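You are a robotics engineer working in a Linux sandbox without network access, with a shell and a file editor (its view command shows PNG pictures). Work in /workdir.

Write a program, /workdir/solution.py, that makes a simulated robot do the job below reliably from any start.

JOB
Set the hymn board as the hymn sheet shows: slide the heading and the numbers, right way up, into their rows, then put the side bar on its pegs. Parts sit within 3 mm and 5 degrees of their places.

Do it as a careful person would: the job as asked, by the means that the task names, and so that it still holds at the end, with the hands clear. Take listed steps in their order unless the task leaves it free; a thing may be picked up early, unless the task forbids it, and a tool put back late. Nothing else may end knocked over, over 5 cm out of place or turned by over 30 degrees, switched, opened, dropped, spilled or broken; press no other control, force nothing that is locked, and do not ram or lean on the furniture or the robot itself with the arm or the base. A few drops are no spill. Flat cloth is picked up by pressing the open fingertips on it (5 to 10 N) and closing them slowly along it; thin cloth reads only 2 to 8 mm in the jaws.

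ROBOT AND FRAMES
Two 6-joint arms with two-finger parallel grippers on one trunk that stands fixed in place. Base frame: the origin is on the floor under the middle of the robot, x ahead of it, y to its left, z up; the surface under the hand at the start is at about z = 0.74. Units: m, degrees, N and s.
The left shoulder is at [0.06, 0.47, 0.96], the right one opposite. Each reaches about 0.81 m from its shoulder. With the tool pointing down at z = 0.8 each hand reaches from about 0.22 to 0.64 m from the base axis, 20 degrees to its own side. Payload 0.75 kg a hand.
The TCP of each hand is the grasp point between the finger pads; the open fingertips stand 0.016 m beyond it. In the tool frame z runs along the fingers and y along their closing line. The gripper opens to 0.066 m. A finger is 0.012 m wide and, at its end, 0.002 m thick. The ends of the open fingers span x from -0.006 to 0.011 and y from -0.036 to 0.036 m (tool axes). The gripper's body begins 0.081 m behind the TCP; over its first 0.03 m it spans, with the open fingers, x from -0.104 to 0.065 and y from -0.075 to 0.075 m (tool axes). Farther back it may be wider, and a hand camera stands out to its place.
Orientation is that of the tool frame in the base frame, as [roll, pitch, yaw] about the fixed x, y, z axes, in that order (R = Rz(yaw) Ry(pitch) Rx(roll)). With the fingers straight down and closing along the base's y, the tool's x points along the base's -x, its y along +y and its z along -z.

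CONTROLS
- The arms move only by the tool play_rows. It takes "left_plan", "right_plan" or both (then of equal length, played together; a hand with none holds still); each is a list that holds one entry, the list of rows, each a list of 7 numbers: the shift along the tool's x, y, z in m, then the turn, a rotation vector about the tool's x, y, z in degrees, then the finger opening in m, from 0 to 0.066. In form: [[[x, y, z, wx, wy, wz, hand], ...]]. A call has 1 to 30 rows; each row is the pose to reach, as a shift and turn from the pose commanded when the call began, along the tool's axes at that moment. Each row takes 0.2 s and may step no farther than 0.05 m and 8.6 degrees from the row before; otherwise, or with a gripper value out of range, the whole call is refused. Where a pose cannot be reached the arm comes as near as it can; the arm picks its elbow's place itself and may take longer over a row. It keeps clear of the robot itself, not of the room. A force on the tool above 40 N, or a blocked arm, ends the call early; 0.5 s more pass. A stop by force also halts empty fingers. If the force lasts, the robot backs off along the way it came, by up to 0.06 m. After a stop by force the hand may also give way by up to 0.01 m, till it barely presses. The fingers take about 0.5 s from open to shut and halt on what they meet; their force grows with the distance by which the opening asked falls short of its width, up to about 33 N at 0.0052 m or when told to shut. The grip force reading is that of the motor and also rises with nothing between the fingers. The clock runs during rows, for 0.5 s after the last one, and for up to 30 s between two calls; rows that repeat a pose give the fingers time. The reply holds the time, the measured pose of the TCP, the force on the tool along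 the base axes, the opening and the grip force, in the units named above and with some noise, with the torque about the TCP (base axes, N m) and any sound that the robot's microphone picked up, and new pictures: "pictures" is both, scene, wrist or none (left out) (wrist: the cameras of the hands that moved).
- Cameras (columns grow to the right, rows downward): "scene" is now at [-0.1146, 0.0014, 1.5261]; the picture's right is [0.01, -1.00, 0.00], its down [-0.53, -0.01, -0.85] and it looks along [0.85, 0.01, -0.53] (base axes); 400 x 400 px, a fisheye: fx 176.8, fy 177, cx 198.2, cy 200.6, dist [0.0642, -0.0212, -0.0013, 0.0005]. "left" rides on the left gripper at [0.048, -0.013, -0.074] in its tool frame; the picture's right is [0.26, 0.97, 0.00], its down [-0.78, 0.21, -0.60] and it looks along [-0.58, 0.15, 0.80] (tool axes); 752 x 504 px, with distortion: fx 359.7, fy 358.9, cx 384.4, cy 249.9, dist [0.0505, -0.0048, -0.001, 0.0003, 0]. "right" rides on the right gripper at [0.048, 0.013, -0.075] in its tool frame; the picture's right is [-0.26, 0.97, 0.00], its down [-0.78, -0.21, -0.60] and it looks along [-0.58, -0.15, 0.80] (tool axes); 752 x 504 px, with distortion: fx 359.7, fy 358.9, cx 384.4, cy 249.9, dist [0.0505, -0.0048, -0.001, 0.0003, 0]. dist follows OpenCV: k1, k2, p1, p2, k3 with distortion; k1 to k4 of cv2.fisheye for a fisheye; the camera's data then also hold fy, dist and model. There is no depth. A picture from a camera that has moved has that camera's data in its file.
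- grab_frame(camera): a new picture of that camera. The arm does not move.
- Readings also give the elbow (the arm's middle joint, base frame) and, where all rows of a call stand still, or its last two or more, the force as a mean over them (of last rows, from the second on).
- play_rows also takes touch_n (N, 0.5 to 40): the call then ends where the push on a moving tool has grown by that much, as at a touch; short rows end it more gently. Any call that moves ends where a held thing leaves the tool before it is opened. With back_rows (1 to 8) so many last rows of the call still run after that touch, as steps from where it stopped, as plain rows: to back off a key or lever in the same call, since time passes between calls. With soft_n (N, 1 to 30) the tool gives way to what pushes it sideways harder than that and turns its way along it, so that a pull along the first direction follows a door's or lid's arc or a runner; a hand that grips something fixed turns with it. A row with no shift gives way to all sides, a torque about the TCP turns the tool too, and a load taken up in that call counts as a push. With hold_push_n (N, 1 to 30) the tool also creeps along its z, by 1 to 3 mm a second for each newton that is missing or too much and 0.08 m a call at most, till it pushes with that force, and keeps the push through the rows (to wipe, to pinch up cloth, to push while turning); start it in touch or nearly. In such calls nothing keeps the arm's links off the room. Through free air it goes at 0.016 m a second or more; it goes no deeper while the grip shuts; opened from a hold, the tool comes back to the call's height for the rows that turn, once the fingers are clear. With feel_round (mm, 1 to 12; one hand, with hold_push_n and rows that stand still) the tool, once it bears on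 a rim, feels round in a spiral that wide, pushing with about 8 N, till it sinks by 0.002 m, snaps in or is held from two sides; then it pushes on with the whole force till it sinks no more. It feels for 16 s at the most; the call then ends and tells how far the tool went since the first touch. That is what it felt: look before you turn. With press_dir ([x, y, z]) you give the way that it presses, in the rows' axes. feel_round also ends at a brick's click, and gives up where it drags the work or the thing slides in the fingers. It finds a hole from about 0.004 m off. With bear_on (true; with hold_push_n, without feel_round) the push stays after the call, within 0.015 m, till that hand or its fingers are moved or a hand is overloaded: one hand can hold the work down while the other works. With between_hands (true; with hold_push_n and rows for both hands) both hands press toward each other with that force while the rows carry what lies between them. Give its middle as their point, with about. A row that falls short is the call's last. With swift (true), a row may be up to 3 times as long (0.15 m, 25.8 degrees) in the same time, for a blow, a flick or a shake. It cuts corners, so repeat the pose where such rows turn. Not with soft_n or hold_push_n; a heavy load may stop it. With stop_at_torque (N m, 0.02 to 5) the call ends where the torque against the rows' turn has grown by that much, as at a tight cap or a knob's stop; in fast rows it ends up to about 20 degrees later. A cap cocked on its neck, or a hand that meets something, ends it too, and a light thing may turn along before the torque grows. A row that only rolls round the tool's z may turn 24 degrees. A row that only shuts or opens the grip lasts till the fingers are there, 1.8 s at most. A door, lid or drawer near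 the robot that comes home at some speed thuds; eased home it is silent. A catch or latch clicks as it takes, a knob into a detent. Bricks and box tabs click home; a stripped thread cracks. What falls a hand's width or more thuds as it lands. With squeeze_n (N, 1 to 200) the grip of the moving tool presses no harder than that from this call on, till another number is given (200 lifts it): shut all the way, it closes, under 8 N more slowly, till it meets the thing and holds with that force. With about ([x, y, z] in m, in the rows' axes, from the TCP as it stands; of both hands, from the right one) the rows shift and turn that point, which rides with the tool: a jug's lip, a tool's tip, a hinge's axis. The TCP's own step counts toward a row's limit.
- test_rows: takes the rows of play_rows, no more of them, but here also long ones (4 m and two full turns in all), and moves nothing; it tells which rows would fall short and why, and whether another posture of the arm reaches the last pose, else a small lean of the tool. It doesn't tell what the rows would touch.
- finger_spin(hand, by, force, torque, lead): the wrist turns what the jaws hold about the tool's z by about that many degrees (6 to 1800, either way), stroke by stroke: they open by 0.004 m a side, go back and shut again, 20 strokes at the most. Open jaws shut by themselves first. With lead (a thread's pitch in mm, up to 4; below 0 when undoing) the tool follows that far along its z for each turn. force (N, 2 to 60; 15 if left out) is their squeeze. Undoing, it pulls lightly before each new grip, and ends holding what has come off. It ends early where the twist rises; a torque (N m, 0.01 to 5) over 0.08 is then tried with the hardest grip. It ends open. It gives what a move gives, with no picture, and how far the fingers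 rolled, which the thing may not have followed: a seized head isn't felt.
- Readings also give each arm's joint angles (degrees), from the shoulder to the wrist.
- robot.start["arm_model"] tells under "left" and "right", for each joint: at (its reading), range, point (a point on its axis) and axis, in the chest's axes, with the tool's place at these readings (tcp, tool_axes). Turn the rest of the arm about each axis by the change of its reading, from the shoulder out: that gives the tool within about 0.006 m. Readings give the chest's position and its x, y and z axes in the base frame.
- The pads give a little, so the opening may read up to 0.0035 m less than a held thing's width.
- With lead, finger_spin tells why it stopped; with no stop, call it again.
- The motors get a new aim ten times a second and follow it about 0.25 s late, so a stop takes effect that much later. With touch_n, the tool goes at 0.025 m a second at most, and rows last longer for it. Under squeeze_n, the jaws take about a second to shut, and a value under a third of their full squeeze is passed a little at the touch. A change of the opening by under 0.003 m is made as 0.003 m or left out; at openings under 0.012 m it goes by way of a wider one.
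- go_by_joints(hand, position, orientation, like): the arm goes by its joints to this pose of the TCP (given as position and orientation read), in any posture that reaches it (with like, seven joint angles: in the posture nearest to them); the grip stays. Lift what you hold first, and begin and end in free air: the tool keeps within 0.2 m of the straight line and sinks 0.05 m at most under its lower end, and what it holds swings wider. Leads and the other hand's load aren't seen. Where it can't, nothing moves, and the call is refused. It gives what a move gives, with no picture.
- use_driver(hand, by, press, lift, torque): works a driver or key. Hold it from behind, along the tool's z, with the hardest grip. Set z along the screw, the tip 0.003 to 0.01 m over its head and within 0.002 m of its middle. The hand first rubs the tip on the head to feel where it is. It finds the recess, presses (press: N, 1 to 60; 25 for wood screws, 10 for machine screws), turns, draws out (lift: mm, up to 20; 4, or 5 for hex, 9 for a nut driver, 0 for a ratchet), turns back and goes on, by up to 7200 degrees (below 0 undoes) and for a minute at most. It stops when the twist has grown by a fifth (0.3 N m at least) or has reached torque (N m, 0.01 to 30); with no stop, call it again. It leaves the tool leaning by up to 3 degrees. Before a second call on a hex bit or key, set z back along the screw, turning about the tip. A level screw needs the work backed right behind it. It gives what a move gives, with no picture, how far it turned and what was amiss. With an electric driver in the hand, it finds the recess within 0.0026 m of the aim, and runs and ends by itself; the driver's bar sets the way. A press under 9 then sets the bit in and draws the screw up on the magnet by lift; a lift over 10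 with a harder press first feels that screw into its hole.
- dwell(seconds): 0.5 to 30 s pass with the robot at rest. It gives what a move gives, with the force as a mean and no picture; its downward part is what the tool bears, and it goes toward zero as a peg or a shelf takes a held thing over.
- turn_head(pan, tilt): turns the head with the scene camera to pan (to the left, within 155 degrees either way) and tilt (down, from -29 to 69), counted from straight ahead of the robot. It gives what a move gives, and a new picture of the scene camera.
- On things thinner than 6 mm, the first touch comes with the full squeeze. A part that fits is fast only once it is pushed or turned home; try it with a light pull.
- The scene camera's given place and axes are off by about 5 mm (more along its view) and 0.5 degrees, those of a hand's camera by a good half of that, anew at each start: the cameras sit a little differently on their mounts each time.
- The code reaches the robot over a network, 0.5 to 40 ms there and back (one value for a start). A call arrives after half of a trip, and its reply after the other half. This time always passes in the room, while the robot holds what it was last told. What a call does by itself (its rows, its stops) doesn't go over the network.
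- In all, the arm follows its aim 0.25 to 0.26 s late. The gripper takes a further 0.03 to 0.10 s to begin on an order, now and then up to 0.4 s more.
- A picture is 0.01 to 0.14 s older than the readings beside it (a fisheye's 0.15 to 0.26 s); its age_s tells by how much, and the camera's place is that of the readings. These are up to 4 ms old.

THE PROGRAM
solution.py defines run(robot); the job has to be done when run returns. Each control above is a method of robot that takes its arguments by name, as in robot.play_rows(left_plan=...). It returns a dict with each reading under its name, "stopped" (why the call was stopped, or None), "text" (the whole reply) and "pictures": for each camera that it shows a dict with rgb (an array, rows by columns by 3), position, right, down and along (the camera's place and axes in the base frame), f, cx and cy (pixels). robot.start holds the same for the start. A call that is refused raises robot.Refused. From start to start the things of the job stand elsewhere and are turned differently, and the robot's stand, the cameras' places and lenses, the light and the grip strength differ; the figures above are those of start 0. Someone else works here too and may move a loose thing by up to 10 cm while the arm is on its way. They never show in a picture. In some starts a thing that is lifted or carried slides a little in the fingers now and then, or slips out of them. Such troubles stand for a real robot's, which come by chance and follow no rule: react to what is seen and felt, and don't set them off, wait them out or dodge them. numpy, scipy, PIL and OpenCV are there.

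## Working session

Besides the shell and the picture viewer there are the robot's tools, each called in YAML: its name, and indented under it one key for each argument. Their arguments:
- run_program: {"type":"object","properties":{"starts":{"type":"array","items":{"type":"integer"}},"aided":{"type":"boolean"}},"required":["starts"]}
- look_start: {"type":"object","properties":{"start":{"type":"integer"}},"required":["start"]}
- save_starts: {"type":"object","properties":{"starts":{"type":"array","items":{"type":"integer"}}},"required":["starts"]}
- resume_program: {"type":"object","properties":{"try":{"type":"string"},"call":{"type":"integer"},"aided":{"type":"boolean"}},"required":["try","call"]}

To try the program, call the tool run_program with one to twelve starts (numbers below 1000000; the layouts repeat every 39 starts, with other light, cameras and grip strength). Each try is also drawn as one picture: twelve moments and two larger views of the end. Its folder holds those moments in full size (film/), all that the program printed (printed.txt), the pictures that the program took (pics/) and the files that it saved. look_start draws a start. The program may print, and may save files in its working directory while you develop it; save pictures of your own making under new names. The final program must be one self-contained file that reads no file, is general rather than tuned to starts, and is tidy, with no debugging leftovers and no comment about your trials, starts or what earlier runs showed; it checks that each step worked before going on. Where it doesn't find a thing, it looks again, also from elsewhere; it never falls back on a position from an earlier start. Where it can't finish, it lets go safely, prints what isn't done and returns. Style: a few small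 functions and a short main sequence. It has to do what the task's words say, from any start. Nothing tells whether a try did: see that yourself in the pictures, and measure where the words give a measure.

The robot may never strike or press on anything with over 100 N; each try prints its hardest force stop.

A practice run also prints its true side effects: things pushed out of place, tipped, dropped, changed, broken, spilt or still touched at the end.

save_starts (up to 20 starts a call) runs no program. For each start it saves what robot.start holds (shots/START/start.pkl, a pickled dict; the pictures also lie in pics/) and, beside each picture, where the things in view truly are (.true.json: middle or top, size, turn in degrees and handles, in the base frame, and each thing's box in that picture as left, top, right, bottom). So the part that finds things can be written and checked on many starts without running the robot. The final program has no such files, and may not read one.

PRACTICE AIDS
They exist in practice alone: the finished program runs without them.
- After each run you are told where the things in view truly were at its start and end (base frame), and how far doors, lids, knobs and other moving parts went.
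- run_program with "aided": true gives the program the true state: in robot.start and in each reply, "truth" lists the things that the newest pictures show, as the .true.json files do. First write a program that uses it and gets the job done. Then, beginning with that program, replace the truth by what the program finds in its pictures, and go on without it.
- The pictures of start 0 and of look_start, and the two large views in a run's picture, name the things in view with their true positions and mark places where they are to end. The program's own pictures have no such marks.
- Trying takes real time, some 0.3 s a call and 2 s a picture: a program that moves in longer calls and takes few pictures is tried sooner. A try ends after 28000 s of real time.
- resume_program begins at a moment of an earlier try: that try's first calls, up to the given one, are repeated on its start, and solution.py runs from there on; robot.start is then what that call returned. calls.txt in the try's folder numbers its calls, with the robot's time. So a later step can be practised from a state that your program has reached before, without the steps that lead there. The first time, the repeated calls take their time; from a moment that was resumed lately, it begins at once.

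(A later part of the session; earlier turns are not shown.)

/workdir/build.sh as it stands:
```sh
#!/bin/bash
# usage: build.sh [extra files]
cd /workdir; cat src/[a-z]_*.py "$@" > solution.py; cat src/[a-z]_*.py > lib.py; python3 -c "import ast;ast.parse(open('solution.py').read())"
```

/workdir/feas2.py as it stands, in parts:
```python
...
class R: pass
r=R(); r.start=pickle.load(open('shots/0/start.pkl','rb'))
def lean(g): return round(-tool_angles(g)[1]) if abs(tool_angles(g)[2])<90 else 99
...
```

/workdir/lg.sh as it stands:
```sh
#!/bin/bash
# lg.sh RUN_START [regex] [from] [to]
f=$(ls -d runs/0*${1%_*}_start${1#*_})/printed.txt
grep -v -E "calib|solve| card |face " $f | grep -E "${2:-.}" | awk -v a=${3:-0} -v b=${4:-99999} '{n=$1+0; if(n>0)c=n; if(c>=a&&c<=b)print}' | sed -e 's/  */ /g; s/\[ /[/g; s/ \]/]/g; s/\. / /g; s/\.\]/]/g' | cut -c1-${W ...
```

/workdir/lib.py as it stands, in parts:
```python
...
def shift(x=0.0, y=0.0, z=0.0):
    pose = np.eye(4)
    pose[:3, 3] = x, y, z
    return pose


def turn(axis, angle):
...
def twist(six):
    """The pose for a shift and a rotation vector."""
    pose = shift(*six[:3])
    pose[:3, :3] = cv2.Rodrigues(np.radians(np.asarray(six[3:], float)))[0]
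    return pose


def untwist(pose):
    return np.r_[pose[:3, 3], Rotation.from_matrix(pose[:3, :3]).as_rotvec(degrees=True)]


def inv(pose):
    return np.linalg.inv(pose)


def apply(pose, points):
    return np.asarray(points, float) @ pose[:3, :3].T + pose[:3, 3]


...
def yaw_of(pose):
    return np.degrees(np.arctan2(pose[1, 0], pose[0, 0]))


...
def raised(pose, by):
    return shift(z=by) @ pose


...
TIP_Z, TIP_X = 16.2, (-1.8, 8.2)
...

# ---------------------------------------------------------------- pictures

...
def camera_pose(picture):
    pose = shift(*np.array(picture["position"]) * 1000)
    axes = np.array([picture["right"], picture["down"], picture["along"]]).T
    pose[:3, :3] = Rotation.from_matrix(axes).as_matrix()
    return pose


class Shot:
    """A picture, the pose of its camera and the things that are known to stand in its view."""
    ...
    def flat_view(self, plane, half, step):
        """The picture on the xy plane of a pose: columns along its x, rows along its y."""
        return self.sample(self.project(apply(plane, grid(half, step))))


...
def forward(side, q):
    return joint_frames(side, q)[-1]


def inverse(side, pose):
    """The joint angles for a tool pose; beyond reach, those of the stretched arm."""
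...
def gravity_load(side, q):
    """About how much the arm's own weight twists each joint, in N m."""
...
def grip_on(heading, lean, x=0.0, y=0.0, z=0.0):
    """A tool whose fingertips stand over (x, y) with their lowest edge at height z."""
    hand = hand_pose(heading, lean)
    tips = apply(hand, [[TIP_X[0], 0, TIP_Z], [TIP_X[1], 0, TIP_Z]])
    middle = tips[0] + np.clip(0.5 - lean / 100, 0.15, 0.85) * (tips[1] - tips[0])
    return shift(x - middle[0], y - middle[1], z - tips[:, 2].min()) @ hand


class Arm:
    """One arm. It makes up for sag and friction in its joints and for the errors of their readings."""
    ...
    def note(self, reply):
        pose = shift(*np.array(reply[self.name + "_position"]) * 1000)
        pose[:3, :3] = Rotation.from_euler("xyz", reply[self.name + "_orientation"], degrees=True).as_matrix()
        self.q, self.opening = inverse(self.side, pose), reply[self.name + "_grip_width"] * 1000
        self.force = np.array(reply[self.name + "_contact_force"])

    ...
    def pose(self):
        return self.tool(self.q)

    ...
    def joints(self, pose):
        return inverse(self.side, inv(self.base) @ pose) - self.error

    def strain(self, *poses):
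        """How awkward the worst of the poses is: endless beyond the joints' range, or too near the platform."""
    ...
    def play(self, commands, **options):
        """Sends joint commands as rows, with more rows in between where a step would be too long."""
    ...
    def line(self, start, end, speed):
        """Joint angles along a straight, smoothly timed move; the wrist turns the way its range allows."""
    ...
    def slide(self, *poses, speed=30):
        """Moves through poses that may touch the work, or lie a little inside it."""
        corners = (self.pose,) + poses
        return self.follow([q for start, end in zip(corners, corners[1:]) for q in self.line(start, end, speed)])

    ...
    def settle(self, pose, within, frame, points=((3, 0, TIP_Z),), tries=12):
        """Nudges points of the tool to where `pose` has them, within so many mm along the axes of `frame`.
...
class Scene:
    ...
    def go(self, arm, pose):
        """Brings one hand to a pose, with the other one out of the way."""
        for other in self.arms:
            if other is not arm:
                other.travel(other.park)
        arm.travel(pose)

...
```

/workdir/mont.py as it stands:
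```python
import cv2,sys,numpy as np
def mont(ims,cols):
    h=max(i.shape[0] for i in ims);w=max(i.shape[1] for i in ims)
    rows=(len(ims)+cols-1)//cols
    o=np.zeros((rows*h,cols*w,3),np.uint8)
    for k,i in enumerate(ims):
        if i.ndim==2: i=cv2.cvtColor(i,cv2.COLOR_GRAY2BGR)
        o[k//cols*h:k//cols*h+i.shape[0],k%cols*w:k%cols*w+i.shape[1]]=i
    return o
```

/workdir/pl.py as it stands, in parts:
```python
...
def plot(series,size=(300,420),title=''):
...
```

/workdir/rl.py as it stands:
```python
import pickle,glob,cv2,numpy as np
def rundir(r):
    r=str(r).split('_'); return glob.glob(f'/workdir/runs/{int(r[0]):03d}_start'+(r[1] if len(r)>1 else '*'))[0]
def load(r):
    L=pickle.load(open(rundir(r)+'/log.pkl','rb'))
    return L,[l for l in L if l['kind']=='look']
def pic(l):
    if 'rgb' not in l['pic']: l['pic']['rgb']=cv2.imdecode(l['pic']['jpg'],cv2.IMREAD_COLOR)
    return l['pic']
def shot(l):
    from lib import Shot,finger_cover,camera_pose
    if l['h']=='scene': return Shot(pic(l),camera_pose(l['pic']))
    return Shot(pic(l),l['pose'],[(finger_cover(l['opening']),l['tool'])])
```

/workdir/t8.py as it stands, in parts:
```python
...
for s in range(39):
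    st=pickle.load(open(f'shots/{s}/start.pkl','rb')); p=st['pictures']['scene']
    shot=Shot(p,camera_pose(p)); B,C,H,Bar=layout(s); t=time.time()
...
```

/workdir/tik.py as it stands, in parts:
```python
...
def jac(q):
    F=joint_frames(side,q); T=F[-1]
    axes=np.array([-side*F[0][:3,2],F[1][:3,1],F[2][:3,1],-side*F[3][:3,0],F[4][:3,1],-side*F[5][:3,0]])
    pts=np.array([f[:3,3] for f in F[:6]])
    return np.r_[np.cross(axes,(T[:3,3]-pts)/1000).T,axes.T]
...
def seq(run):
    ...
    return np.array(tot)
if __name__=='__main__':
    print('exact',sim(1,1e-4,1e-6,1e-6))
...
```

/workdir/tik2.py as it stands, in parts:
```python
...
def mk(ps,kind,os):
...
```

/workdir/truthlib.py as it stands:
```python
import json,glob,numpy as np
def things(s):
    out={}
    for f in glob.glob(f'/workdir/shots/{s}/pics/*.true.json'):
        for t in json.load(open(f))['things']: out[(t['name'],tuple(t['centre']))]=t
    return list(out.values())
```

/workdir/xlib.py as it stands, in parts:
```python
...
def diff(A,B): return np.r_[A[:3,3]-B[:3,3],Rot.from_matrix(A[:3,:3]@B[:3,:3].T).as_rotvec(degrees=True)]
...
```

```bash
cd /workdir && cat > tik3.py <<'E'
from tik import *
s=[x for x in seq(29)]
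s=[x for x in s if x[0]>=5][:160]
C=np.array([x[2][-1] for x in s]); M=np.array([x[3] for x in s]); E=M-C
for a in (0,20,80,100):
    print('sweep',a); print(E[a:a+20].T)
E
python3 tik3.py
```

```text
sweep 0
[[ 0.   -0.19 -0.15 -0.24 -0.03  0.01 -0.18 -0.    0.23  0.2   0.08  0.08  0.17 -0.14  0.1   0.15 -0.18 -0.09 -0.16  0.02]
 [-0.04 -0.11  0.02 -0.13  0.13  0.24  0.09  0.43  0.41  0.33  0.37  0.26  0.39  0.62  0.79  0.71  0.66  0.19  0.3   0.29]
 [ 0.7   1.4   1.17  1.29  0.97  0.68  1.    0.54  0.63  1.    0.74  0.99  0.94  0.53  0.03  0.09  0.09  0.92  0.79  0.75]
 [-0.25 -0.03 -0.09  0.06 -0.21 -0.25 -0.09 -0.15 -0.41 -0.36 -0.33 -0.39 -0.44 -0.18 -0.28 -0.36 -0.21 -0.32 -0.06 -0.44]
 [-0.28 -0.34 -0.28 -0.39 -0.06  0.07 -0.27  0.04 -0.17 -0.27 -0.12 -0.23 -0.28 -0.12  0.16  0.1   0.2  -0.44 -0.14 -0.1 ]
 [-0.09 -0.34 -0.25 -0.25 -0.27 -0.23 -0.44  0.01  0.1   0.06  0.08  0.02  0.19 -0.13  0.06  0.2  -0.08 -0.22 -0.07 -0.12]]
sweep 20
[[-0.11 -0.11 -0.   -0.02  0.01  0.17 -0.   -0.03 -0.08 -0.1  -0.14 -0.12  0.04  0.19  0.1   0.38  0.3   0.2   0.2   0.14]
 [ 1.59  2.05  2.13  1.76  1.44  1.55  1.73  2.15  1.81  1.75  1.59  1.39  1.73  1.5   1.46  1.58  1.52  1.59  1.54  1.52]
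 [-0.63 -0.37 -0.11  0.25  0.99  0.72  0.53 -0.3   0.23  0.15  0.43  0.67  0.03  0.24  0.38  0.42  0.22 -0.08 -0.12 -0.15]
 [ 0.04 -0.2   0.09  0.26  0.16 -0.14  0.21  0.04 -0.03  0.04  0.15  0.36  0.22  0.18  0.35  0.02  0.11  0.31  0.16  0.38]
 [ 0.64  0.5   0.37  0.41 -0.18 -0.13  0.08  0.58  0.09  0.11  0.24  0.11  0.51  0.52  0.41  0.32  0.41  0.56  0.76  0.86]
 [ 0.28  0.35  0.24  0.27 -0.1   0.27 -0.08  0.42  0.07  0.07  0.15 -0.16 -0.01  0.46  0.24  0.54  0.31  0.12  0.14  0.08]]
sweep 80
[[-0.07 -0.02 -0.15  0.05  0.13  0.19  0.04 -0.06 -0.03  0.03  0.15 -0.09  0.15  0.09  0.03  0.02  0.21 -0.12  0.1  -0.01]
 [ 0.4   0.42  0.33  0.13  0.05  0.46  0.12  0.11  0.3   0.04 -0.15  0.32  0.3   0.21  0.29  0.15  0.25  0.4   0.17  0.23]
 [ 1.02  0.65  0.58  0.97  1.31  0.64  1.03  1.04  0.79  1.05  1.31  0.54  0.55  0.73  0.55  0.79  0.71  0.46  0.77  0.66]
 [-0.17 -0.26 -0.06 -0.09 -0.37 -0.21 -0.45 -0.26 -0.32 -0.21 -0.37 -0.01 -0.25 -0.28 -0.29 -0.5  -0.46 -0.14 -0.36 -0.24]
 [-0.2  -0.09 -0.   -0.11 -0.28  0.13 -0.25 -0.35 -0.11 -0.28 -0.39  0.08  0.03 -0.13  0.22 -0.16  0.02  0.07 -0.12 -0.08]
 [-0.26 -0.14 -0.43 -0.09  0.07 -0.01  0.06 -0.08 -0.11 -0.08 -0.02 -0.08  0.14  0.15  0.05  0.   -0.09 -0.16  0.16  0.  ]]
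sweep 100
[[ 0.01 -0.05  0.17  0.09 -0.14 -0.09 -0.18 -0.04 -0.14  0.03  0.25  0.17  0.09  0.14  0.21  0.21  0.18  0.32  0.1  -0.08]
 [ 1.62  1.86  1.59  1.8   1.94  1.75  1.42  1.88  1.63  1.71  1.9   1.84  1.86  1.82  1.89  1.9   1.6   1.85  1.64  1.63]
 [ 0.61  0.27  0.5   0.08  0.09  0.38  0.82  0.36  0.26  0.16 -0.16 -0.08 -0.13 -0.03 -0.13 -0.12  0.16 -0.06  0.01  0.03]
 [ 0.05  0.02 -0.24 -0.14 -0.11 -0.22 -0.16  0.08  0.17  0.08 -0.03  0.02 -0.09  0.1   0.21 -0.04  0.08  0.06  0.19  0.42]
 [ 0.05  0.19 -0.05  0.34  0.44  0.33 -0.08  0.02  0.06  0.37  0.46  0.43  0.53  0.41  0.36  0.27  0.32  0.28  0.39  0.35]
 [ 0.2   0.15  0.25  0.52 -0.03 -0.04 -0.23  0.16  0.07  0.02  0.37  0.18  0.35  0.07  0.21  0.29  0.24  0.29  0.08 -0.03]]
```

```bash
cd /workdir && cat > tik4.py <<'E'
from tik import *
from tik2 import mk
s=[x for x in seq(29) if x[0]>=5][:160]
C=np.array([x[2][-1] for x in s]); M=np.array([x[3] for x in s]); E=M-C
k=np.arange(160); ok=(k%20>=2); d=(k//20)%2
X=np.c_[d==0,d==1,(d==0)*C[:,1],(d==1)*C[:,1]]
def det(E): return E[ok]-X[ok]@np.linalg.lstsq(X[ok],E[ok],rcond=None)[0]
Rr=det(E); print('joint sd',Rr.std(0))
Ca=np.array([jac(c)@np.radians(r) for c,r in zip(C[ok],Rr)])*[1000,1000,1000,57.3,57.3,57.3]
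print('cart sd',Ca.std(0),'max',np.abs(Ca).max(0)); print(np.corrcoef(Ca.T))
print('autocorr',[np.corrcoef(Ca[1:,j],Ca[:-1,j])[0,1].round(2) for j in range(6)])
out=[]
for ps in (0,.5,1,2,2.5,3):
    for kind,oss in (('euler',(0,.2,.25,.4,.5,np.degrees(.01),np.degrees(.005),1)),('quat',(.001,.002,.003,1/256,.004,.005,.01)),('rotvec',(.005,.01)),('mat',(.005,1/128,.01))):
        for os in oss:
            f=mk(ps,kind,os); Q=np.array([inverse(side,f(forward(side,c)))-c for c in C])
            r=det(E-Q); out.append((r.std(0).sum(),ps,kind,os,r.std(0)))
for o in sorted(out,key=lambda o:o[0])[:5]: print(*o)
import matplotlib; matplotlib.use('Agg'); import matplotlib.pyplot as plt
fig,ax=plt.subplots(6,1,figsize=(12,9))
for j in range(6): ax[j].plot(Ca[:,j],'.-')
plt.savefig('v/a.png')
E
python3 tik4.py 2>&1 | tail -18
```

```text
cart sd [0.74 0.89 0.97 0.12 0.12 0.12] max [1.94 2.7  2.77 0.3  0.3  0.29]
[[ 1.   -0.09  0.02 -0.08 -0.06 -0.01]
 [-0.09  1.    0.02 -0.02  0.16 -0.06]
 [ 0.02  0.02  1.    0.1  -0.27 -0.12]
 [-0.08 -0.02  0.1   1.    0.04 -0.08]
 [-0.06  0.16 -0.27  0.04  1.   -0.05]
 [-0.01 -0.06 -0.12 -0.08 -0.05  1.  ]]
autocorr [np.float64(0.37), np.float64(0.52), np.float64(0.65), np.float64(0.12), np.float64(-0.05), np.float64(0.02)]
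1.128921950784718 0 euler 0 [0.12 0.18 0.3  0.13 0.22 0.18]
1.144760661364654 0.5 euler 0 [0.12 0.18 0.31 0.13 0.23 0.18]
1.1571563527227622 0 mat 0.005 [0.12 0.18 0.3  0.14 0.23 0.19]
1.158056904111072 0 rotvec 0.005 [0.12 0.18 0.3  0.14 0.24 0.18]
1.1702648832134375 0 quat 0.001 [0.12 0.18 0.31 0.14 0.23 0.18]
Traceback (most recent call last):
  File "/workdir/tik4.py", line 19, in <module>
    import matplotlib; matplotlib.use('Agg'); import matplotlib.pyplot as plt
    ^^^^^^^^^^^^^^^^^
ModuleNotFoundError: No module named 'matplotlib'
```

```bash
cd /workdir && cat > tik5.py <<'E'
exec(open('tik4.py').read().split("out=[]")[0].replace('from tik2 import mk',''))
T=np.array([forward(side,c) for c in C[ok]]); R=Rotation.from_matrix(T[:,:3,:3])
co={}
for j in range(3):
    co[f'pos{j}']=(T[:,j,3],(.3,6)); co[f'eul{j}']=(np.unwrap(R.as_euler('xyz')[:,j])*57.29578,(.1,1.5)); co[f'rv{j}']=(R.as_rotvec(degrees=True)[:,j],(.1,1.5))
    co[f'wr{j}']=((T[:,:3,3]-200*T[:,:3,2])[:,j],(.3,6))
    for i in range(3): co[f'm{i}{j}']=(T[:,i,j]*57.29578,(.1,1.5))
q=R.as_quat(); q*=np.sign(q@q[0])[:,None]
for j in range(4): co[f'quat{j}']=(q[:,j]*114.59,(.1,1.5))
for j in range(6): co[f'q{j}']=(C[ok][:,j],(.05,3))
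Y=np.c_[Ca,Rr]; Y=Y/Y.std(0); names=['x','y','z','rx','ry','rz']+[f'e{j}' for j in range(6)]
out=[]
for n,(x,(a,b)) in co.items():
    f=np.arange(1/b,1/a,0.15/np.ptp(x)); A=np.abs(np.exp(2j*np.pi*f[:,None]*x[None])@Y)**2*2/len(x)**2
    for j in range(12): i=A[:,j].argmax(); out.append((A[i,j].round(2),n,names[j],(1/f[i]).round(4)))
for o in sorted(out,reverse=True)[:14]: print(*o)
E
python3 tik5.py | tail -14
```

```text
0.18 quat2 e2 0.1108
0.15 quat2 x 0.1109
0.15 quat0 x 1.0922
0.15 pos1 z 0.4297
0.15 pos1 e2 0.3052
0.14 quat0 e1 1.1227
0.14 q5 z 0.0983
0.14 q0 rz 0.1407
0.14 pos1 rz 1.5779
0.14 pos1 rx 0.3555
0.14 pos1 e4 0.3052
0.13 wr1 e5 2.1072
0.13 rv1 rx 0.3533
0.13 quat2 e4 0.1108
```

```bash
cd /workdir && cat > tik6.py <<'E'
exec(open('tik4.py').read().split("out=[]")[0].replace('from tik2 import mk',''))
A=np.array([forward(side,c+r) for c,r in zip(C[ok],Rr)]); kk=k[ok]; pair=np.flatnonzero(np.diff(kk)==1)
inc={}
D=np.array([untwist(inv(A[i])@A[i+1]) for i in pair]); B=np.array([np.r_[A[i+1][:3,3]-A[i][:3,3],Rotation.from_matrix(A[i+1][:3,:3]@A[i][:3,:3].T).as_rotvec(degrees=True)] for i in pair])
J=np.array([(C[ok]+Rr)[i+1]-(C[ok]+Rr)[i] for i in pair])
for n,Z in (('tool',D),('base',B),('joint',J)):
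    for j in range(6):
        a,b=(.3,4) if j<3 and n!='joint' else (.12,.8)
        f=np.arange(1/b,1/a,0.002); P=np.abs(np.exp(2j*np.pi*f[:,None]*Z[None,:,j]).mean(1)); i=P.argmax(); print(n,j,P[i].round(2),(1/f[i]).round(3),Z[:,j].std().round(2))
print(np.sort(Ca[:,3]).round(2)[::6]); print(np.sort(Ca[:,5]).round(2)[::6]); print(Ca[:36,:3].T.round(1))
E
python3 tik6.py | tail -26
```

```text
 [-0.06  0.16 -0.27  0.04  1.   -0.05]
 [-0.01 -0.06 -0.12 -0.08 -0.05  1.  ]]
autocorr [np.float64(0.37), np.float64(0.52), np.float64(0.65), np.float64(0.12), np.float64(-0.05), np.float64(0.02)]
tool 0 0.17 1.256 2.5
tool 1 0.18 0.386 15.21
tool 2 0.2 2.242 4.87
tool 3 0.18 0.229 1.22
tool 4 0.29 0.468 1.46
tool 5 0.29 0.507 0.35
base 0 0.19 1.404 2.84
base 1 0.24 0.836 15.3
base 2 0.2 1.377 4.36
base 3 0.21 0.234 1.26
base 4 0.28 0.537 1.43
base 5 0.21 0.488 0.34
joint 0 0.17 0.161 1.34
joint 1 0.23 0.122 1.35
joint 2 0.25 0.321 1.37
joint 3 0.17 0.14 1.32
joint 4 0.22 0.422 1.36
joint 5 0.15 0.345 1.32
[-0.27 -0.21 -0.19 -0.15 -0.13 -0.11 -0.09 -0.08 -0.05 -0.04 -0.03 -0.01  0.    0.01  0.03  0.04  0.06  0.08  0.1   0.11  0.14  0.16  0.16  0.21]
[-0.29 -0.2  -0.15 -0.13 -0.12 -0.11 -0.09 -0.07 -0.06 -0.04 -0.03 -0.02 -0.01  0.    0.02  0.04  0.06  0.07  0.09  0.11  0.13  0.15  0.17  0.21]
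[[-0.6 -0.9 -0.5  0.2 -0.1  0.9  1.1 -0.2  0.3 -0.4 -0.2  1.1  1.6  1.4  1.5  0.4 -0.2 -0.5  0.9 -0.6 -1.5 -0.7 -0.5  1.2  0.7  0.9 -0.8 -1.5 -0.1 -1.  -1.3 -0.8 -0.4  0.3 -0.4 -0.6]
 [-1.2 -1.4 -0.6 -0.4 -1.3  0.   1.1  1.   0.2  0.   0.7 -0.7  1.   1.3 -0.9 -0.7 -0.5 -0.3  0.4  0.4  0.1  0.4  0.2 -0.6 -1.5 -1.5 -1.6 -0.8 -0.1  1.   0.7  1.8  1.3  1.   0.4  0.6]
 [-0.6 -0.  -0.4  0.4 -0.  -0.4 -0.6 -1.8 -0.9 -1.2 -2.  -1.7 -0.5 -0.2  0.4  0.2  0.3  0.3 -0.   1.3 -0.1 -0.  -0.6 -0.2 -0.4  0.4 -0.   0.1  0.5  1.   0.3 -1.   0.3  1.1  1.6  1.5]]
```

```bash
cd /workdir && cat > dev_exp.py <<'E'


def set_hymn_board(scene):
    arm = scene.arms[1]
    rng = np.random.default_rng(0)
    q = np.array([10, 30, 75, 12, 70, 40.])
    A = forward(-1, q)
    d = np.array([1, 1, -1, 1, 1, 1])
    scene.go(arm, A)
    def visit(T, back):
        g = inverse(-1, T)
        arm.play([g - d * back] * 2)
        arm.play([g - d * back * f for f in (0.7, 0.4, 0.2, 0.1, 0, 0)])
        return np.r_[arm.pose[:3, 3] - A[:3, 3], Rotation.from_matrix(arm.pose[:3, :3] @ A[:3, :3].T).as_rotvec(degrees=True)]
    print('same'); print(np.array([visit(A, 2.5) for _ in range(6)]).T.round(1))
    print('other start'); print(np.array([visit(A, rng.uniform(2, 4, 6)) for _ in range(6)]).T.round(1))
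    print('x'); print(np.array([visit(shift(0.25 * k) @ A, 2.5) for k in range(20)]).T.round(1))
    print('z'); print(np.array([visit(shift(0, 0, 0.25 * k) @ A, 2.5) for k in range(20)]).T.round(1))
    print('ry'); print(np.array([visit(shift(*A[:3, 3]) @ turn('y', 0.08 * k) @ shift(*-A[:3, 3]) @ A, 2.5) for k in range(20)]).T.round(1))
E
./build.sh dev.py dev_exp.py
```

```text
(no output)
```

run_program:
  starts: [7]

```text
start 7: the program ran to its end; ended at 212 s after 150 calls; force stops 0; side effects: none; picture: runs/030_start7/film.png
truly, at the start (base frame, m): hymn board middle [0.457, 0.115, 0.754], turned -90.0 degrees; side bar middle [0.459, 0.458, 0.747], turned -98.0 degrees; number card middle [0.362, 0.284, 0.754], turned -88.0 degrees; number card middle [0.445, 0.351, 0.754], turned -91.0 degrees; number card middle [0.444, 0.283, 0.754], turned -92.0 degrees; number card middle [0.281, 0.353, 0.754], turned -93.0 degrees; number card middle [0.527, 0.35, 0.754], turned -89.0 degrees; number card middle [0.297, -0.136, 0.754], turned -91.0 degrees; number card middle [0.28, 0.285, 0.754], turned -90.0 degrees; number card middle [0.379, -0.134, 0.754], turned -88.0 degrees; number card middle [0.363, 0.352, 0.754], turned -91.0 degrees; number card middle [0.526, 0.282, 0.754], turned -92.0 degrees; number card middle [0.296, -0.068, 0.754], turned -89.0 degrees; number card middle [0.378, -0.066, 0.754], turned -87.0 degrees; heading card middle [0.485, -0.097, 0.754], turned -88.0 degrees; card rest middle [0.403, 0.318, 0.746], turned -91.0 degrees
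truly, at the end (base frame, m): hymn board middle [0.457, 0.115, 0.754], turned -90.0 degrees; side bar middle [0.459, 0.458, 0.747], turned -98.0 degrees; number card middle [0.362, 0.284, 0.754], turned -88.0 degrees; number card middle [0.445, 0.351, 0.754], turned -91.0 degrees; number card middle [0.444, 0.283, 0.754], turned -92.0 degrees; number card middle [0.281, 0.353, 0.754], turned -93.0 degrees; number card middle [0.527, 0.35, 0.754], turned -89.0 degrees; number card middle [0.297, -0.136, 0.754], turned -91.0 degrees; number card middle [0.28, 0.285, 0.754], turned -90.0 degrees; number card middle [0.379, -0.134, 0.754], turned -88.0 degrees; number card middle [0.363, 0.352, 0.754], turned -91.0 degrees; number card middle [0.526, 0.282, 0.754], turned -92.0 degrees; number card middle [0.296, -0.068, 0.754], turned -89.0 degrees; number card middle [0.378, -0.066, 0.754], turned -87.0 degrees; heading card middle [0.485, -0.097, 0.754], turned -88.0 degrees; brass keeper middle [0.297, -0.415, 0.748], turned -98.0 degrees
same
[[-2.7 -2.4 -2.1 -3.7 -3.2 -4. ]
 [-3.  -2.7 -3.6 -3.3 -2.7 -2. ]
 [-8.1 -7.3 -7.5 -8.7 -8.2 -8.3]
 [-0.5 -0.6 -0.6 -0.3 -0.3 -0.2]
 [ 0.8  0.8  0.8  0.9  1.1  1. ]
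 [-0.  -0.  -0.  -0.  -0.1 -0.1]]
other start
[[-2.3 -2.8 -3.8 -2.1 -3.8 -3.5]
 [-3.6 -3.7 -2.2 -2.5 -3.7 -2.8]
 [-7.7 -7.8 -6.6 -7.  -7.3 -7.7]
 [-0.3 -0.6 -0.4 -0.4 -0.6 -0.3]
 [ 0.7  0.7  0.9  1.   0.7  0.8]
 [-0.1 -0.1 -0.2 -0.   0.2 -0.2]]
x
[[-3.3 -3.  -2.6 -2.5 -2.8 -1.7 -1.7 -1.6 -1.3 -0.8 -1.3 -0.2 -0.7 -1.7  0.4  0.1  1.9  1.8  1.8  1.7]
 [-4.1 -2.9 -4.3 -3.8 -2.7 -3.9 -2.6 -2.9 -3.5 -2.4 -2.1 -3.6 -2.7 -1.1 -2.2 -3.6 -2.9 -3.1 -3.9 -3.3]
 [-8.7 -8.5 -7.5 -6.8 -7.4 -7.3 -7.1 -6.7 -7.3 -7.4 -7.3 -7.6 -7.7 -7.1 -7.4 -7.6 -7.8 -7.3 -7.4 -7.4]
 [-0.3 -0.7 -0.6 -0.3 -0.3 -0.5 -0.4 -0.2 -0.5 -0.4 -0.3 -0.5 -0.5 -0.3 -0.7 -0.7 -0.7 -0.4 -0.4 -0.6]
 [ 0.8  0.8  0.8  0.8  0.9  1.   0.8  0.9  0.8  1.   0.9  0.8  1.   0.8  0.9  0.7  0.7  0.9  0.8  0.9]
 [-0.2 -0.   0.1 -0.   0.1  0.1 -0.2 -0.  -0.1 -0.1 -0.1 -0.1 -0.1 -0.1 -0.1 -0.1 -0.  -0.   0.2 -0.2]]
z
[[-4.6 -4.5 -3.1 -3.2 -1.7 -1.8 -2.2 -3.  -2.8 -3.8 -2.9 -2.7 -3.2 -2.3 -2.5 -1.7 -1.5 -2.1 -2.9 -2. ]
 [-3.2 -2.4 -3.1 -2.8 -2.8 -3.4 -3.3 -2.2 -3.7 -3.7 -2.9 -4.3 -4.7 -5.3 -3.  -3.4 -3.6 -3.8 -4.9 -4.2]
 [-7.3 -7.  -7.2 -7.2 -7.6 -6.  -5.7 -6.1 -4.7 -5.2 -4.7 -4.1 -4.1 -4.6 -3.8 -3.6 -3.5 -2.5 -2.6 -2.9]
 [-0.6 -0.5 -0.4 -0.6 -0.5 -0.6 -0.4 -0.6 -0.4 -0.6 -0.3 -0.4 -0.5 -0.6 -0.6 -0.4 -0.4 -0.4 -0.3 -0.4]
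 [ 0.8  1.   0.8  0.9  1.   0.8  0.9  0.7  0.8  0.9  0.7  0.8  0.8  0.8  0.7  0.8  0.9  1.   1.1  0.8]
 [-0.1 -0.1 -0.  -0.2 -0.2 -0.1  0.1 -0.   0.1  0.2 -0.2 -0.  -0.2 -0.  -0.1 -0.  -0.  -0.  -0.1 -0. ]]
ry
[[-2.3 -1.6 -2.2 -2.2 -2.1 -1.9 -1.2 -2.4 -1.5 -2.2 -3.3 -1.6 -1.7 -2.  -2.2 -2.  -1.6 -1.5 -1.1 -1.6]
 [-3.8 -4.6 -4.  -4.6 -3.  -3.4 -5.  -4.7 -3.9 -4.5 -4.8 -4.2 -5.  -4.2 -5.  -4.6 -4.4 -5.1 -4.6 -4.2]
 [-7.2 -7.8 -6.5 -7.3 -8.5 -7.8 -7.8 -6.9 -7.6 -6.9 -7.2 -7.6 -7.9 -6.4 -6.9 -6.6 -7.3 -5.7 -5.9 -7.2]
 [-0.3 -0.7 -0.4 -0.6 -0.2 -0.4 -0.3 -0.6 -0.3 -0.4 -0.3 -0.6 -0.5 -0.4 -0.5 -0.3 -0.3 -0.3 -0.2 -0.6]
 [ 0.9  0.9  1.1  1.5  1.3  1.2  1.3  1.6  1.5  1.5  1.7  1.7  1.7  1.8  2.1  2.1  2.1  2.1  2.2  2.3]
 [-0.  -0.1 -0.   0.  -0.1 -0.2 -0.1  0.  -0.1  0.1 -0.2 -0.1 -0.1  0.   0.  -0.1  0.  -0.2 -0.2 -0. ]]
```

```bash
cd /workdir && cat > tn2.py <<'E'
import sys,re,glob
from rl import *
rows=[]
for run in sys.argv[1:]:
    L,P=load(run); txt=open(rundir(run)+'/printed.txt').read().split('\n')
    calls=[]; n=0
    for l in L:
        if l['kind']=='call': n=l['n']
        if l['kind']=='trace': calls.append((n,l['items'][2][2]))
    d=dict(calls)
    for t in txt:
        m=re.match(r'(\d+)/\d+ +(at|aim) (True|False)',t)
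        if m:
            n=int(m[1]); k=0
            while n-k in d: k+=1
            rows.append((m[2],m[3]=='True',k,d.get(n,np.nan)))
for kind in ('at','aim'):
    for lo,hi in ((0,50),(50,65),(65,85),(85,200)):
        R=[r for r in rows if r[0]==kind and lo<=r[3]<hi]
        print(kind,lo,hi,len(R),'ok',sum(r[1] for r in R),'nudges',sorted(r[2] for r in R))
E
python3 tn2.py 22_0 25_1 25_2 25_3 25_4 25_6 25_7 | cut -c1-220; for s in 22_0 25_2 25_3 25_4; do echo $s; ./lg.sh $s "carry|SET|trying|aim|push " | awk '{printf "%s ", ($2=="carry"? "\nC:"$5 : $2=="aim"? "a" : $2=="push"? "p" : $2=="SET"? "SET" : "T")}' | tr '\n' '|'; echo; done
```

```text
at 0 50 8 ok 7 nudges [1, 1, 1, 3, 3, 8, 11, 12]
at 50 65 6 ok 6 nudges [1, 1, 6, 7, 7, 9]
at 65 85 19 ok 11 nudges [1, 1, 1, 1, 1, 2, 2, 2, 3, 3, 3, 12, 12, 12, 12, 12, 12, 12, 12]
at 85 200 23 ok 21 nudges [1, 1, 1, 1, 1, 1, 1, 1, 1, 1, 1, 2, 2, 2, 2, 2, 3, 3, 3, 4, 12, 12, 12]
aim 0 50 62 ok 36 nudges [1, 1, 1, 1, 1, 2, 2, 2, 2, 3, 3, 3, 3, 3, 4, 4, 4, 4, 4, 5, 5, 5, 5, 6, 6, 7, 7, 7, 7, 7, 9, 9, 9, 10, 11, 12, 12, 12, 12, 12, 12, 12, 12, 12, 12, 12, 12, 12, 12, 12, 12, 12, 12, 12, 12, 12, 12,
aim 50 65 15 ok 11 nudges [1, 1, 2, 2, 3, 3, 3, 4, 4, 5, 11, 12, 12, 12, 12]
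aim 65 85 20 ok 16 nudges [1, 1, 1, 1, 1, 1, 2, 2, 2, 3, 4, 4, 8, 8, 8, 10, 12, 12, 12, 12]
aim 85 200 0 ok 0 nudges []
22_0
|C:right a p p SET |C:right a p SET |C:right a p SET |C:left a a a T |C:left a p p p p p p p SET |C:left a a p SET |C:left a p SET |C:left a p p p p p SET |C:left a p SET |C:right a p SET |C:left a p p p SET |C:right a a p SET |C:left a p SET |C:left a p p SET |C:left T |C:left a T |C:left a T |C:left a T |C:left a T |C:left a T |C:left a T |C:left a T |C:left a T |C:left a T |C:left T |C:left a T 
25_2
|C:right a a p p SET |C:right a p SET |C:right T |C:right a p p SET |C:left a |C:right T |C:right a p SET |C:left a |C:right T |C:right T |C:right T |C:right T |C:right T |C:right T |C:right T |C:right T |C:right T |C:right T |C:right T |C:right T |C:right T 
25_3
|C:right a p p SET |C:right a p SET |C:right a p SET |C:left T |C:left a p SET |C:left a p T |C:left T |C:left T |C:left T |C:left T |C:left T |C:left T |C:left T |C:left T |C:left T |C:left T |C:left T |C:left T 
25_4
|C:right a a a T |C:right a p p SET |C:right a p SET |C:right T |C:right a p SET |C:left a |C:right a p SET |C:left a p SET |C:left a |C:right a |C:right T p T |C:left a |C:right T |C:right T p T |C:left a |C:right T |C:left T p T |C:left a |C:right a 
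```

```bash
cd /workdir && cat > fake.py <<'E'
import pickle,lib
from lib import *
lib.note=lambda *a:None; lib.trace=lambda *a:None
START=pickle.load(open('shots/0/start.pkl','rb'))
class Fake:
    def __init__(s,seed,q):
        s.start=START; s.r=np.random.default_rng(seed); s.q=np.array(q,float); s.cmd=forward(-1,s.q); s.aim=s.cmd.copy(); s.n=0
        s.fb=s.r.normal(1,.15,6); s.fs=s.r.normal(1,.06,6); s.off=s.r.normal(0,.05,6); s.band=np.array([1.1]*3+[.21]*3)
    def tick(s,T):
        e=np.r_[T[:3,3]-s.aim[:3,3],Rotation.from_matrix(T[:3,:3]@s.aim[:3,:3].T).as_rotvec(degrees=True)]
        step=np.round(e/(2*s.band))*2*s.band*s.r.uniform(.75,1.1,6)
        big=np.abs(e)>3*s.band; step[big]=(e+s.r.uniform(-1,1,6)*s.band)[big]
        if step.any(): step[:3]+=s.r.normal(0,.25,3)
        A=np.eye(4); A[:3,3]=s.aim[:3,3]+step[:3]; A[:3,:3]=Rotation.from_rotvec(step[3:],degrees=True).as_matrix()@s.aim[:3,:3]; s.aim=A
        qi=inverse(-1,A); g=gravity_load(-1,qi); c=qi+Arm.SAG*g*s.fs+s.off; b=(Arm.FRICTION+Arm.LOAD_FRICTION*np.abs(g))*s.fb
        s.q=np.clip(s.q,c-b,c+b)
    def reply(s):
        T=forward(-1,s.q); s.n+=1
        return dict(right_position=(T[:3,3]/1000).round(4),right_orientation=Rotation.from_matrix(T[:3,:3]).as_euler('xyz',degrees=True).round(1),right_grip_width=.066,right_contact_force=[0,0,0],stopped=None)
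    def play_rows(s,right_plan,**k):
        c0=last=s.cmd
        for row in right_plan[0]:
            s.cmd=c0@twist(np.array(row[:6])*[1000,1000,1000,1,1,1]); d=untwist(inv(last)@s.cmd)
            if np.abs(d).max()>1e-6: s.tick(s.cmd)
            last=s.cmd
        return s.reply()
def trial(cls,seed,q,within):
    f=Fake(seed,q); a=cls(f,'right'); goal=forward(-1,q); f.q=inverse(-1,shift(0,0,20)@goal); f.cmd=f.aim=forward(-1,f.q); a.note(f.reply()); a.command=f.cmd
    a.slide(raised(goal,30),speed=60); a.slide(raised(goal,14),raised(goal,1),speed=25); e0=a.pose[:3,3]-goal[:3,3]; n=f.n
    ok=a.settle(goal,within,turn('z',-90)); n=f.n-n
    a.slide(raised(goal,-5.5),speed=12)
    return np.r_[ok,n,e0,(a.pose@[3,0,TIP_Z,1]-raised(goal,-5.5)@[3,0,TIP_Z,1])[:3]]
def bench(cls,N=40):
    np.set_printoptions(suppress=True,precision=2,linewidth=200)
    for q in ([32,60,42,18,72,114],[35,48,60,18,72,114],[20,35,85,10,60,100]):
        for within in ((1.2,.5,1.2),(1.5,1.5,.6)):
            R=np.array([trial(cls,s,q,within) for s in range(N)])
            print(q[2],within,'ok %.2f n %.1f'%(R[:,0].mean(),R[:,1].mean()),'arrive',np.sqrt((R[:,2:5]**2).mean(0)),'after',np.sqrt((R[:,5:]**2).mean(0)))
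if __name__=='__main__': bench(Arm)
E
time python3 fake.py
```

```text
42 (1.2, 0.5, 1.2) ok 0.82 n 5.5 arrive [1.04 0.74 2.63] after [1.43 1.09 3.72]
42 (1.5, 1.5, 0.6) ok 0.82 n 5.8 arrive [1.04 0.74 2.63] after [1.41 0.9  3.63]
60 (1.2, 0.5, 1.2) ok 0.95 n 3.6 arrive [0.96 0.72 2.32] after [1.18 0.9  2.63]
60 (1.5, 1.5, 0.6) ok 0.90 n 4.5 arrive [0.96 0.72 2.32] after [1.36 0.86 2.56]
85 (1.2, 0.5, 1.2) ok 1.00 n 4.0 arrive [1.09 0.51 2.02] after [1.2  0.49 1.84]
85 (1.5, 1.5, 0.6) ok 1.00 n 2.8 arrive [1.09 0.51 2.02] after [1.   0.74 1.87]
real	0m11.228s
user	0m11.187s
sys	0m0.103s
```

```bash
cd /workdir && python3 - <<'E'
import json,glob,collections
N=collections.defaultdict(list)
for f in glob.glob('shots/*/pics/*.true.json')+glob.glob('runs/*/pics/*.true.json'):
    for t in json.load(open(f))['things']:
        N[t['name']].append((f,t))
for n,v in N.items(): print(n,len(v),v[0][1]['size'],v[0][1]['foot_top_z'])
E
ls runs/025_start1/pics | head -5; ls runs/025_start1/pics | wc -l; cat feas.py | head -40
```

```text
hymn board 120 [0.216, 0.355, 0.027] [0.74, 0.767]
side bar 120 [0.049, 0.313, 0.015] [0.74, 0.755]
number card 1440 [0.038, 0.052, 0.003] [0.753, 0.756]
heading card 120 [0.114, 0.052, 0.003] [0.753, 0.756]
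card rest 117 [0.132, 0.324, 0.013] [0.74, 0.753]
folded teal t-shirt 3 [0.189, 0.229, 0.021] [0.779, 0.804]
000_left.json
000_left.png
000_right.json
000_right.png
000_scene.json
258
from lib import *
from truthlib import things
import pickle,sys,time
exec(open('dev.py').read().split('def grip_on')[1].join(['def grip_on','']).split('def see_board')[0])
class R: pass
r=R(); r.start=pickle.load(open('shots/0/start.pkl','rb'))
arms=[Arm(r,'left'),Arm(r,'right')]
def P(t): return shift(t['centre'][0]*1000,t['centre'][1]*1000,t['foot_top_z'][0]*1000)@turn('z',t['yaw'])
LE=[-40,-32,-24,-16,-8,0,8,16,24,31]
W=[grip_on(h,l) for h in(90,-90) for l in LE]
H=[grip_on(h,l) for h in(0,180) for l in LE]
HH=[grip_on(h,l,30) for h in(0,180) for l in LE]
BG=[grip_on(h,l,0,y,6) for h in(90,-90) for l in LE for y in (0,)]
def ok(pose,G): return np.array([[a.reaches(pose@g) and a.reaches(raised(pose@g,25)) for g in G] for a in arms])
def legs(start,goal,G,Gf,relays):
    s=ok(start,G); g=ok(goal,G); g[:,len(Gf):]=False
    if not s.any(): return 'P'
    if not g.any(): return 'G'
    if (s&g).any(): return '1'
    A=[x for x in relays if (x&s).any()]
    if any((x&g).any() for x in A): return '2'
    s2=np.any(A,0) if A else s
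    if any((x&g).any() and (x&s2).any() for x in relays): return '3'
    return 'X'
def layout(s):
    T=things(s); B=P([t for t in T if t['name']=='hymn board'][0])
    C=[P(t) for t in T if t['name']=='number card']
    Lc=[c for c in C if c[1,3]>B[1,3]]; Rc=[c for c in C if c[1,3]<B[1,3]]
    def order(cs):
        ax=np.linalg.svd(np.array([c[:2,3] for c in cs])-np.mean([c[:2,3] for c in cs],0))[2]
        a=np.mean([c[:2,1] for c in cs],0); cs=sorted(cs,key=lambda c:c[:2,3]@a)
        return [c for k in range(0,len(cs),2) for c in sorted(cs[k:k+2],key=lambda c:-c[1,3])]
    return B,list(zip('23214735',order(Lc)))+list(zip('1548',order(Rc))),P([t for t in T if t['name']=='heading card'][0]),P([t for t in T if t['name']=='side bar'][0])
if __name__=='__main__':
  for s in range(39):
    B0,C,Hd,Bar=layout(s)
    for pull in (0,45,90,135):
        B=shift(-pull)@B0
        rel=[B@shift(x,y,18)@turn('z',a) for y in RAILS for x in(-35,0,25,45) for a in(0,180)]+[B@shift(-83.5,y,27)@turn('z',a) for y in ROWS for a in(0,180)]
        rn=[ok(p,W+H) for p in rel]
```

```bash
cd /workdir && cat > tob.py <<'E'
from lib import *
import pickle,sys
from mont import mont
from truthlib import things
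ims=[]
for s in range(int(sys.argv[1]),int(sys.argv[2])):
    st=pickle.load(open(f'shots/{s}/start.pkl','rb')); p=st['pictures']['scene']; sh=Shot(p,camera_pose(p))
    H=[t for t in things(s) if t['name']=='heading card'][0]
    pl=shift(480,H['centre'][1]*1000-100,745)@turn('z',-90)
    v=sh.flat_view(pl,(230,280),2.2)[::-1,:,::-1].clip(0,255).astype(np.uint8).copy()
    c=v.shape[1]//2
    for d in (0,50,100): cv2.line(v,(int(c+d/2.2),0),(int(c+d/2.2),12),(0,0,255),1)
    cv2.putText(v,str(s),(3,14),0,.5,(0,255,0),2); ims.append(v)
cv2.imwrite('v/a.png',mont(ims,7))
E
python3 tob.py 0 28
```

```text
(no output)
```

View /workdir/v/a.png

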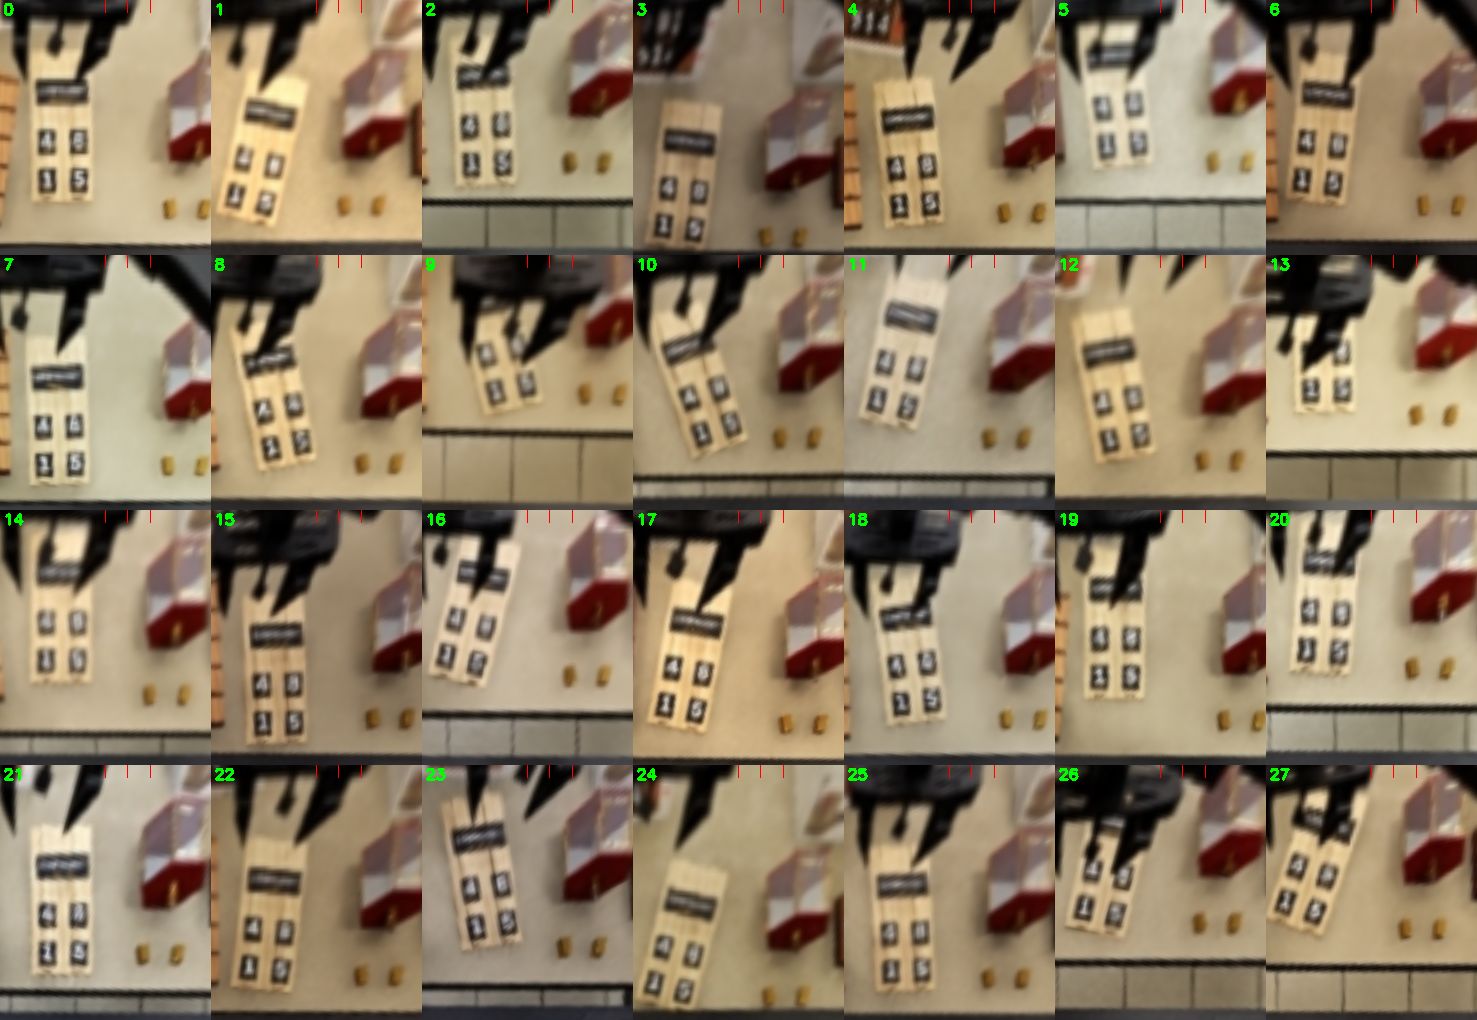

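```bash
cd /workdir && cat > th.py <<'E'
from lib import *
import pickle
from truthlib import things
class R: pass
r=R(); r.start=pickle.load(open('shots/0/start.pkl','rb')); a=Arm(r,'right')
def P(t): return shift(t['centre'][0]*1000,t['centre'][1]*1000,t['foot_top_z'][0]*1000)@turn('z',t['yaw'])
for s in range(39):
    H=P([t for t in things(s) if t['name']=='heading card'][0]); out=[]
    for skews,lim in (((0,),115),((0,-18),115),((0,-18),140)):
        best=[]
        for h,sg in ((0,-1),(180,1)):
            for lean in (0,4,8,12,16,20,24,28,32,36,42):
                for x in (15,30,47):
                    for sk in skews:
                        T=H@shift(x)@turn('z',sk)@grip_on(h,sg*lean)
                        b=apply(T,Arm.BULK); low=b[b[:,2]<860]; ex=(H[1,3]-low[:,1]).max()
                        if np.isfinite(a.strain(T)) and ex<lim: best.append((round(a.joints(T)[2]),h,lean,x,sk,round(ex)))
        out.append(max(best) if best else None)
    if out[0] is None or out[0][0]<62: print(s,H[:2,3],round(yaw_of(H)),*out)
E
python3 th.py
```

```text
5 [ 617. -123.] -83 None None (43, 0, 32, 15, -18, 136)
6 [530. -80.] -96 (55, 0, 16, 15, 0, 110) (60, 0, 16, 15, -18, 112) (81, 0, 36, 15, -18, 139)
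9 [ 635. -180.] -74 None None (32, 0, 36, 15, -18, 137)
10 [ 543. -190.] -71 (61, 0, 16, 15, 0, 112) (70, 0, 20, 15, -18, 114) (76, 0, 36, 15, -18, 137)
13 [ 634. -288.] -88 (40, 0, 16, 15, 0, 109) (50, 0, 16, 15, -18, 113) (62, 0, 32, 15, -18, 136)
14 [605. -99.] -89 None None (50, 0, 32, 15, -18, 136)
16 [ 609. -148.] -103 (37, 0, 16, 15, 0, 112) (46, 0, 16, 15, -18, 110) (71, 0, 36, 15, -18, 135)
19 [ 573. -103.] -89 (35, 0, 12, 30, 0, 110) (45, 0, 16, 15, -18, 113) (65, 0, 32, 15, -18, 136)
20 [ 617. -209.] -93 (41, 0, 16, 15, 0, 109) (51, 0, 16, 15, -18, 112) (69, 0, 36, 15, -18, 140)
23 [ 576. -252.] -80 (61, 0, 16, 15, 0, 111) (68, 0, 16, 15, -18, 111) (77, 0, 36, 15, -18, 140)
27 [ 618. -169.] -108 (42, 0, 12, 30, 0, 113) (55, 0, 20, 15, -18, 113) (79, 0, 42, 15, -18, 136)
30 [ 641. -151.] -106 None (36, 0, 20, 15, -18, 114) (67, 0, 42, 15, -18, 138)
32 [ 604. -150.] -97 (37, 0, 16, 15, 0, 111) (46, 0, 16, 15, -18, 112) (70, 0, 36, 15, -18, 138)
33 [ 544. -130.] -85 (56, 0, 16, 15, 0, 110) (63, 0, 16, 15, -18, 112) (77, 0, 32, 15, -18, 136)
34 [ 575. -229.] -76 (57, 0, 16, 15, 0, 112) (64, 0, 16, 15, -18, 109) (73, 0, 36, 15, -18, 138)
35 [503. -60.] -94 (59, 0, 16, 15, 0, 110) (64, 0, 16, 15, -18, 112) (84, 0, 36, 15, -18, 139)
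38 [ 575. -205.] -88 (60, 0, 16, 15, 0, 109) (66, 0, 16, 15, -18, 113) (78, 0, 32, 15, -18, 136)
```

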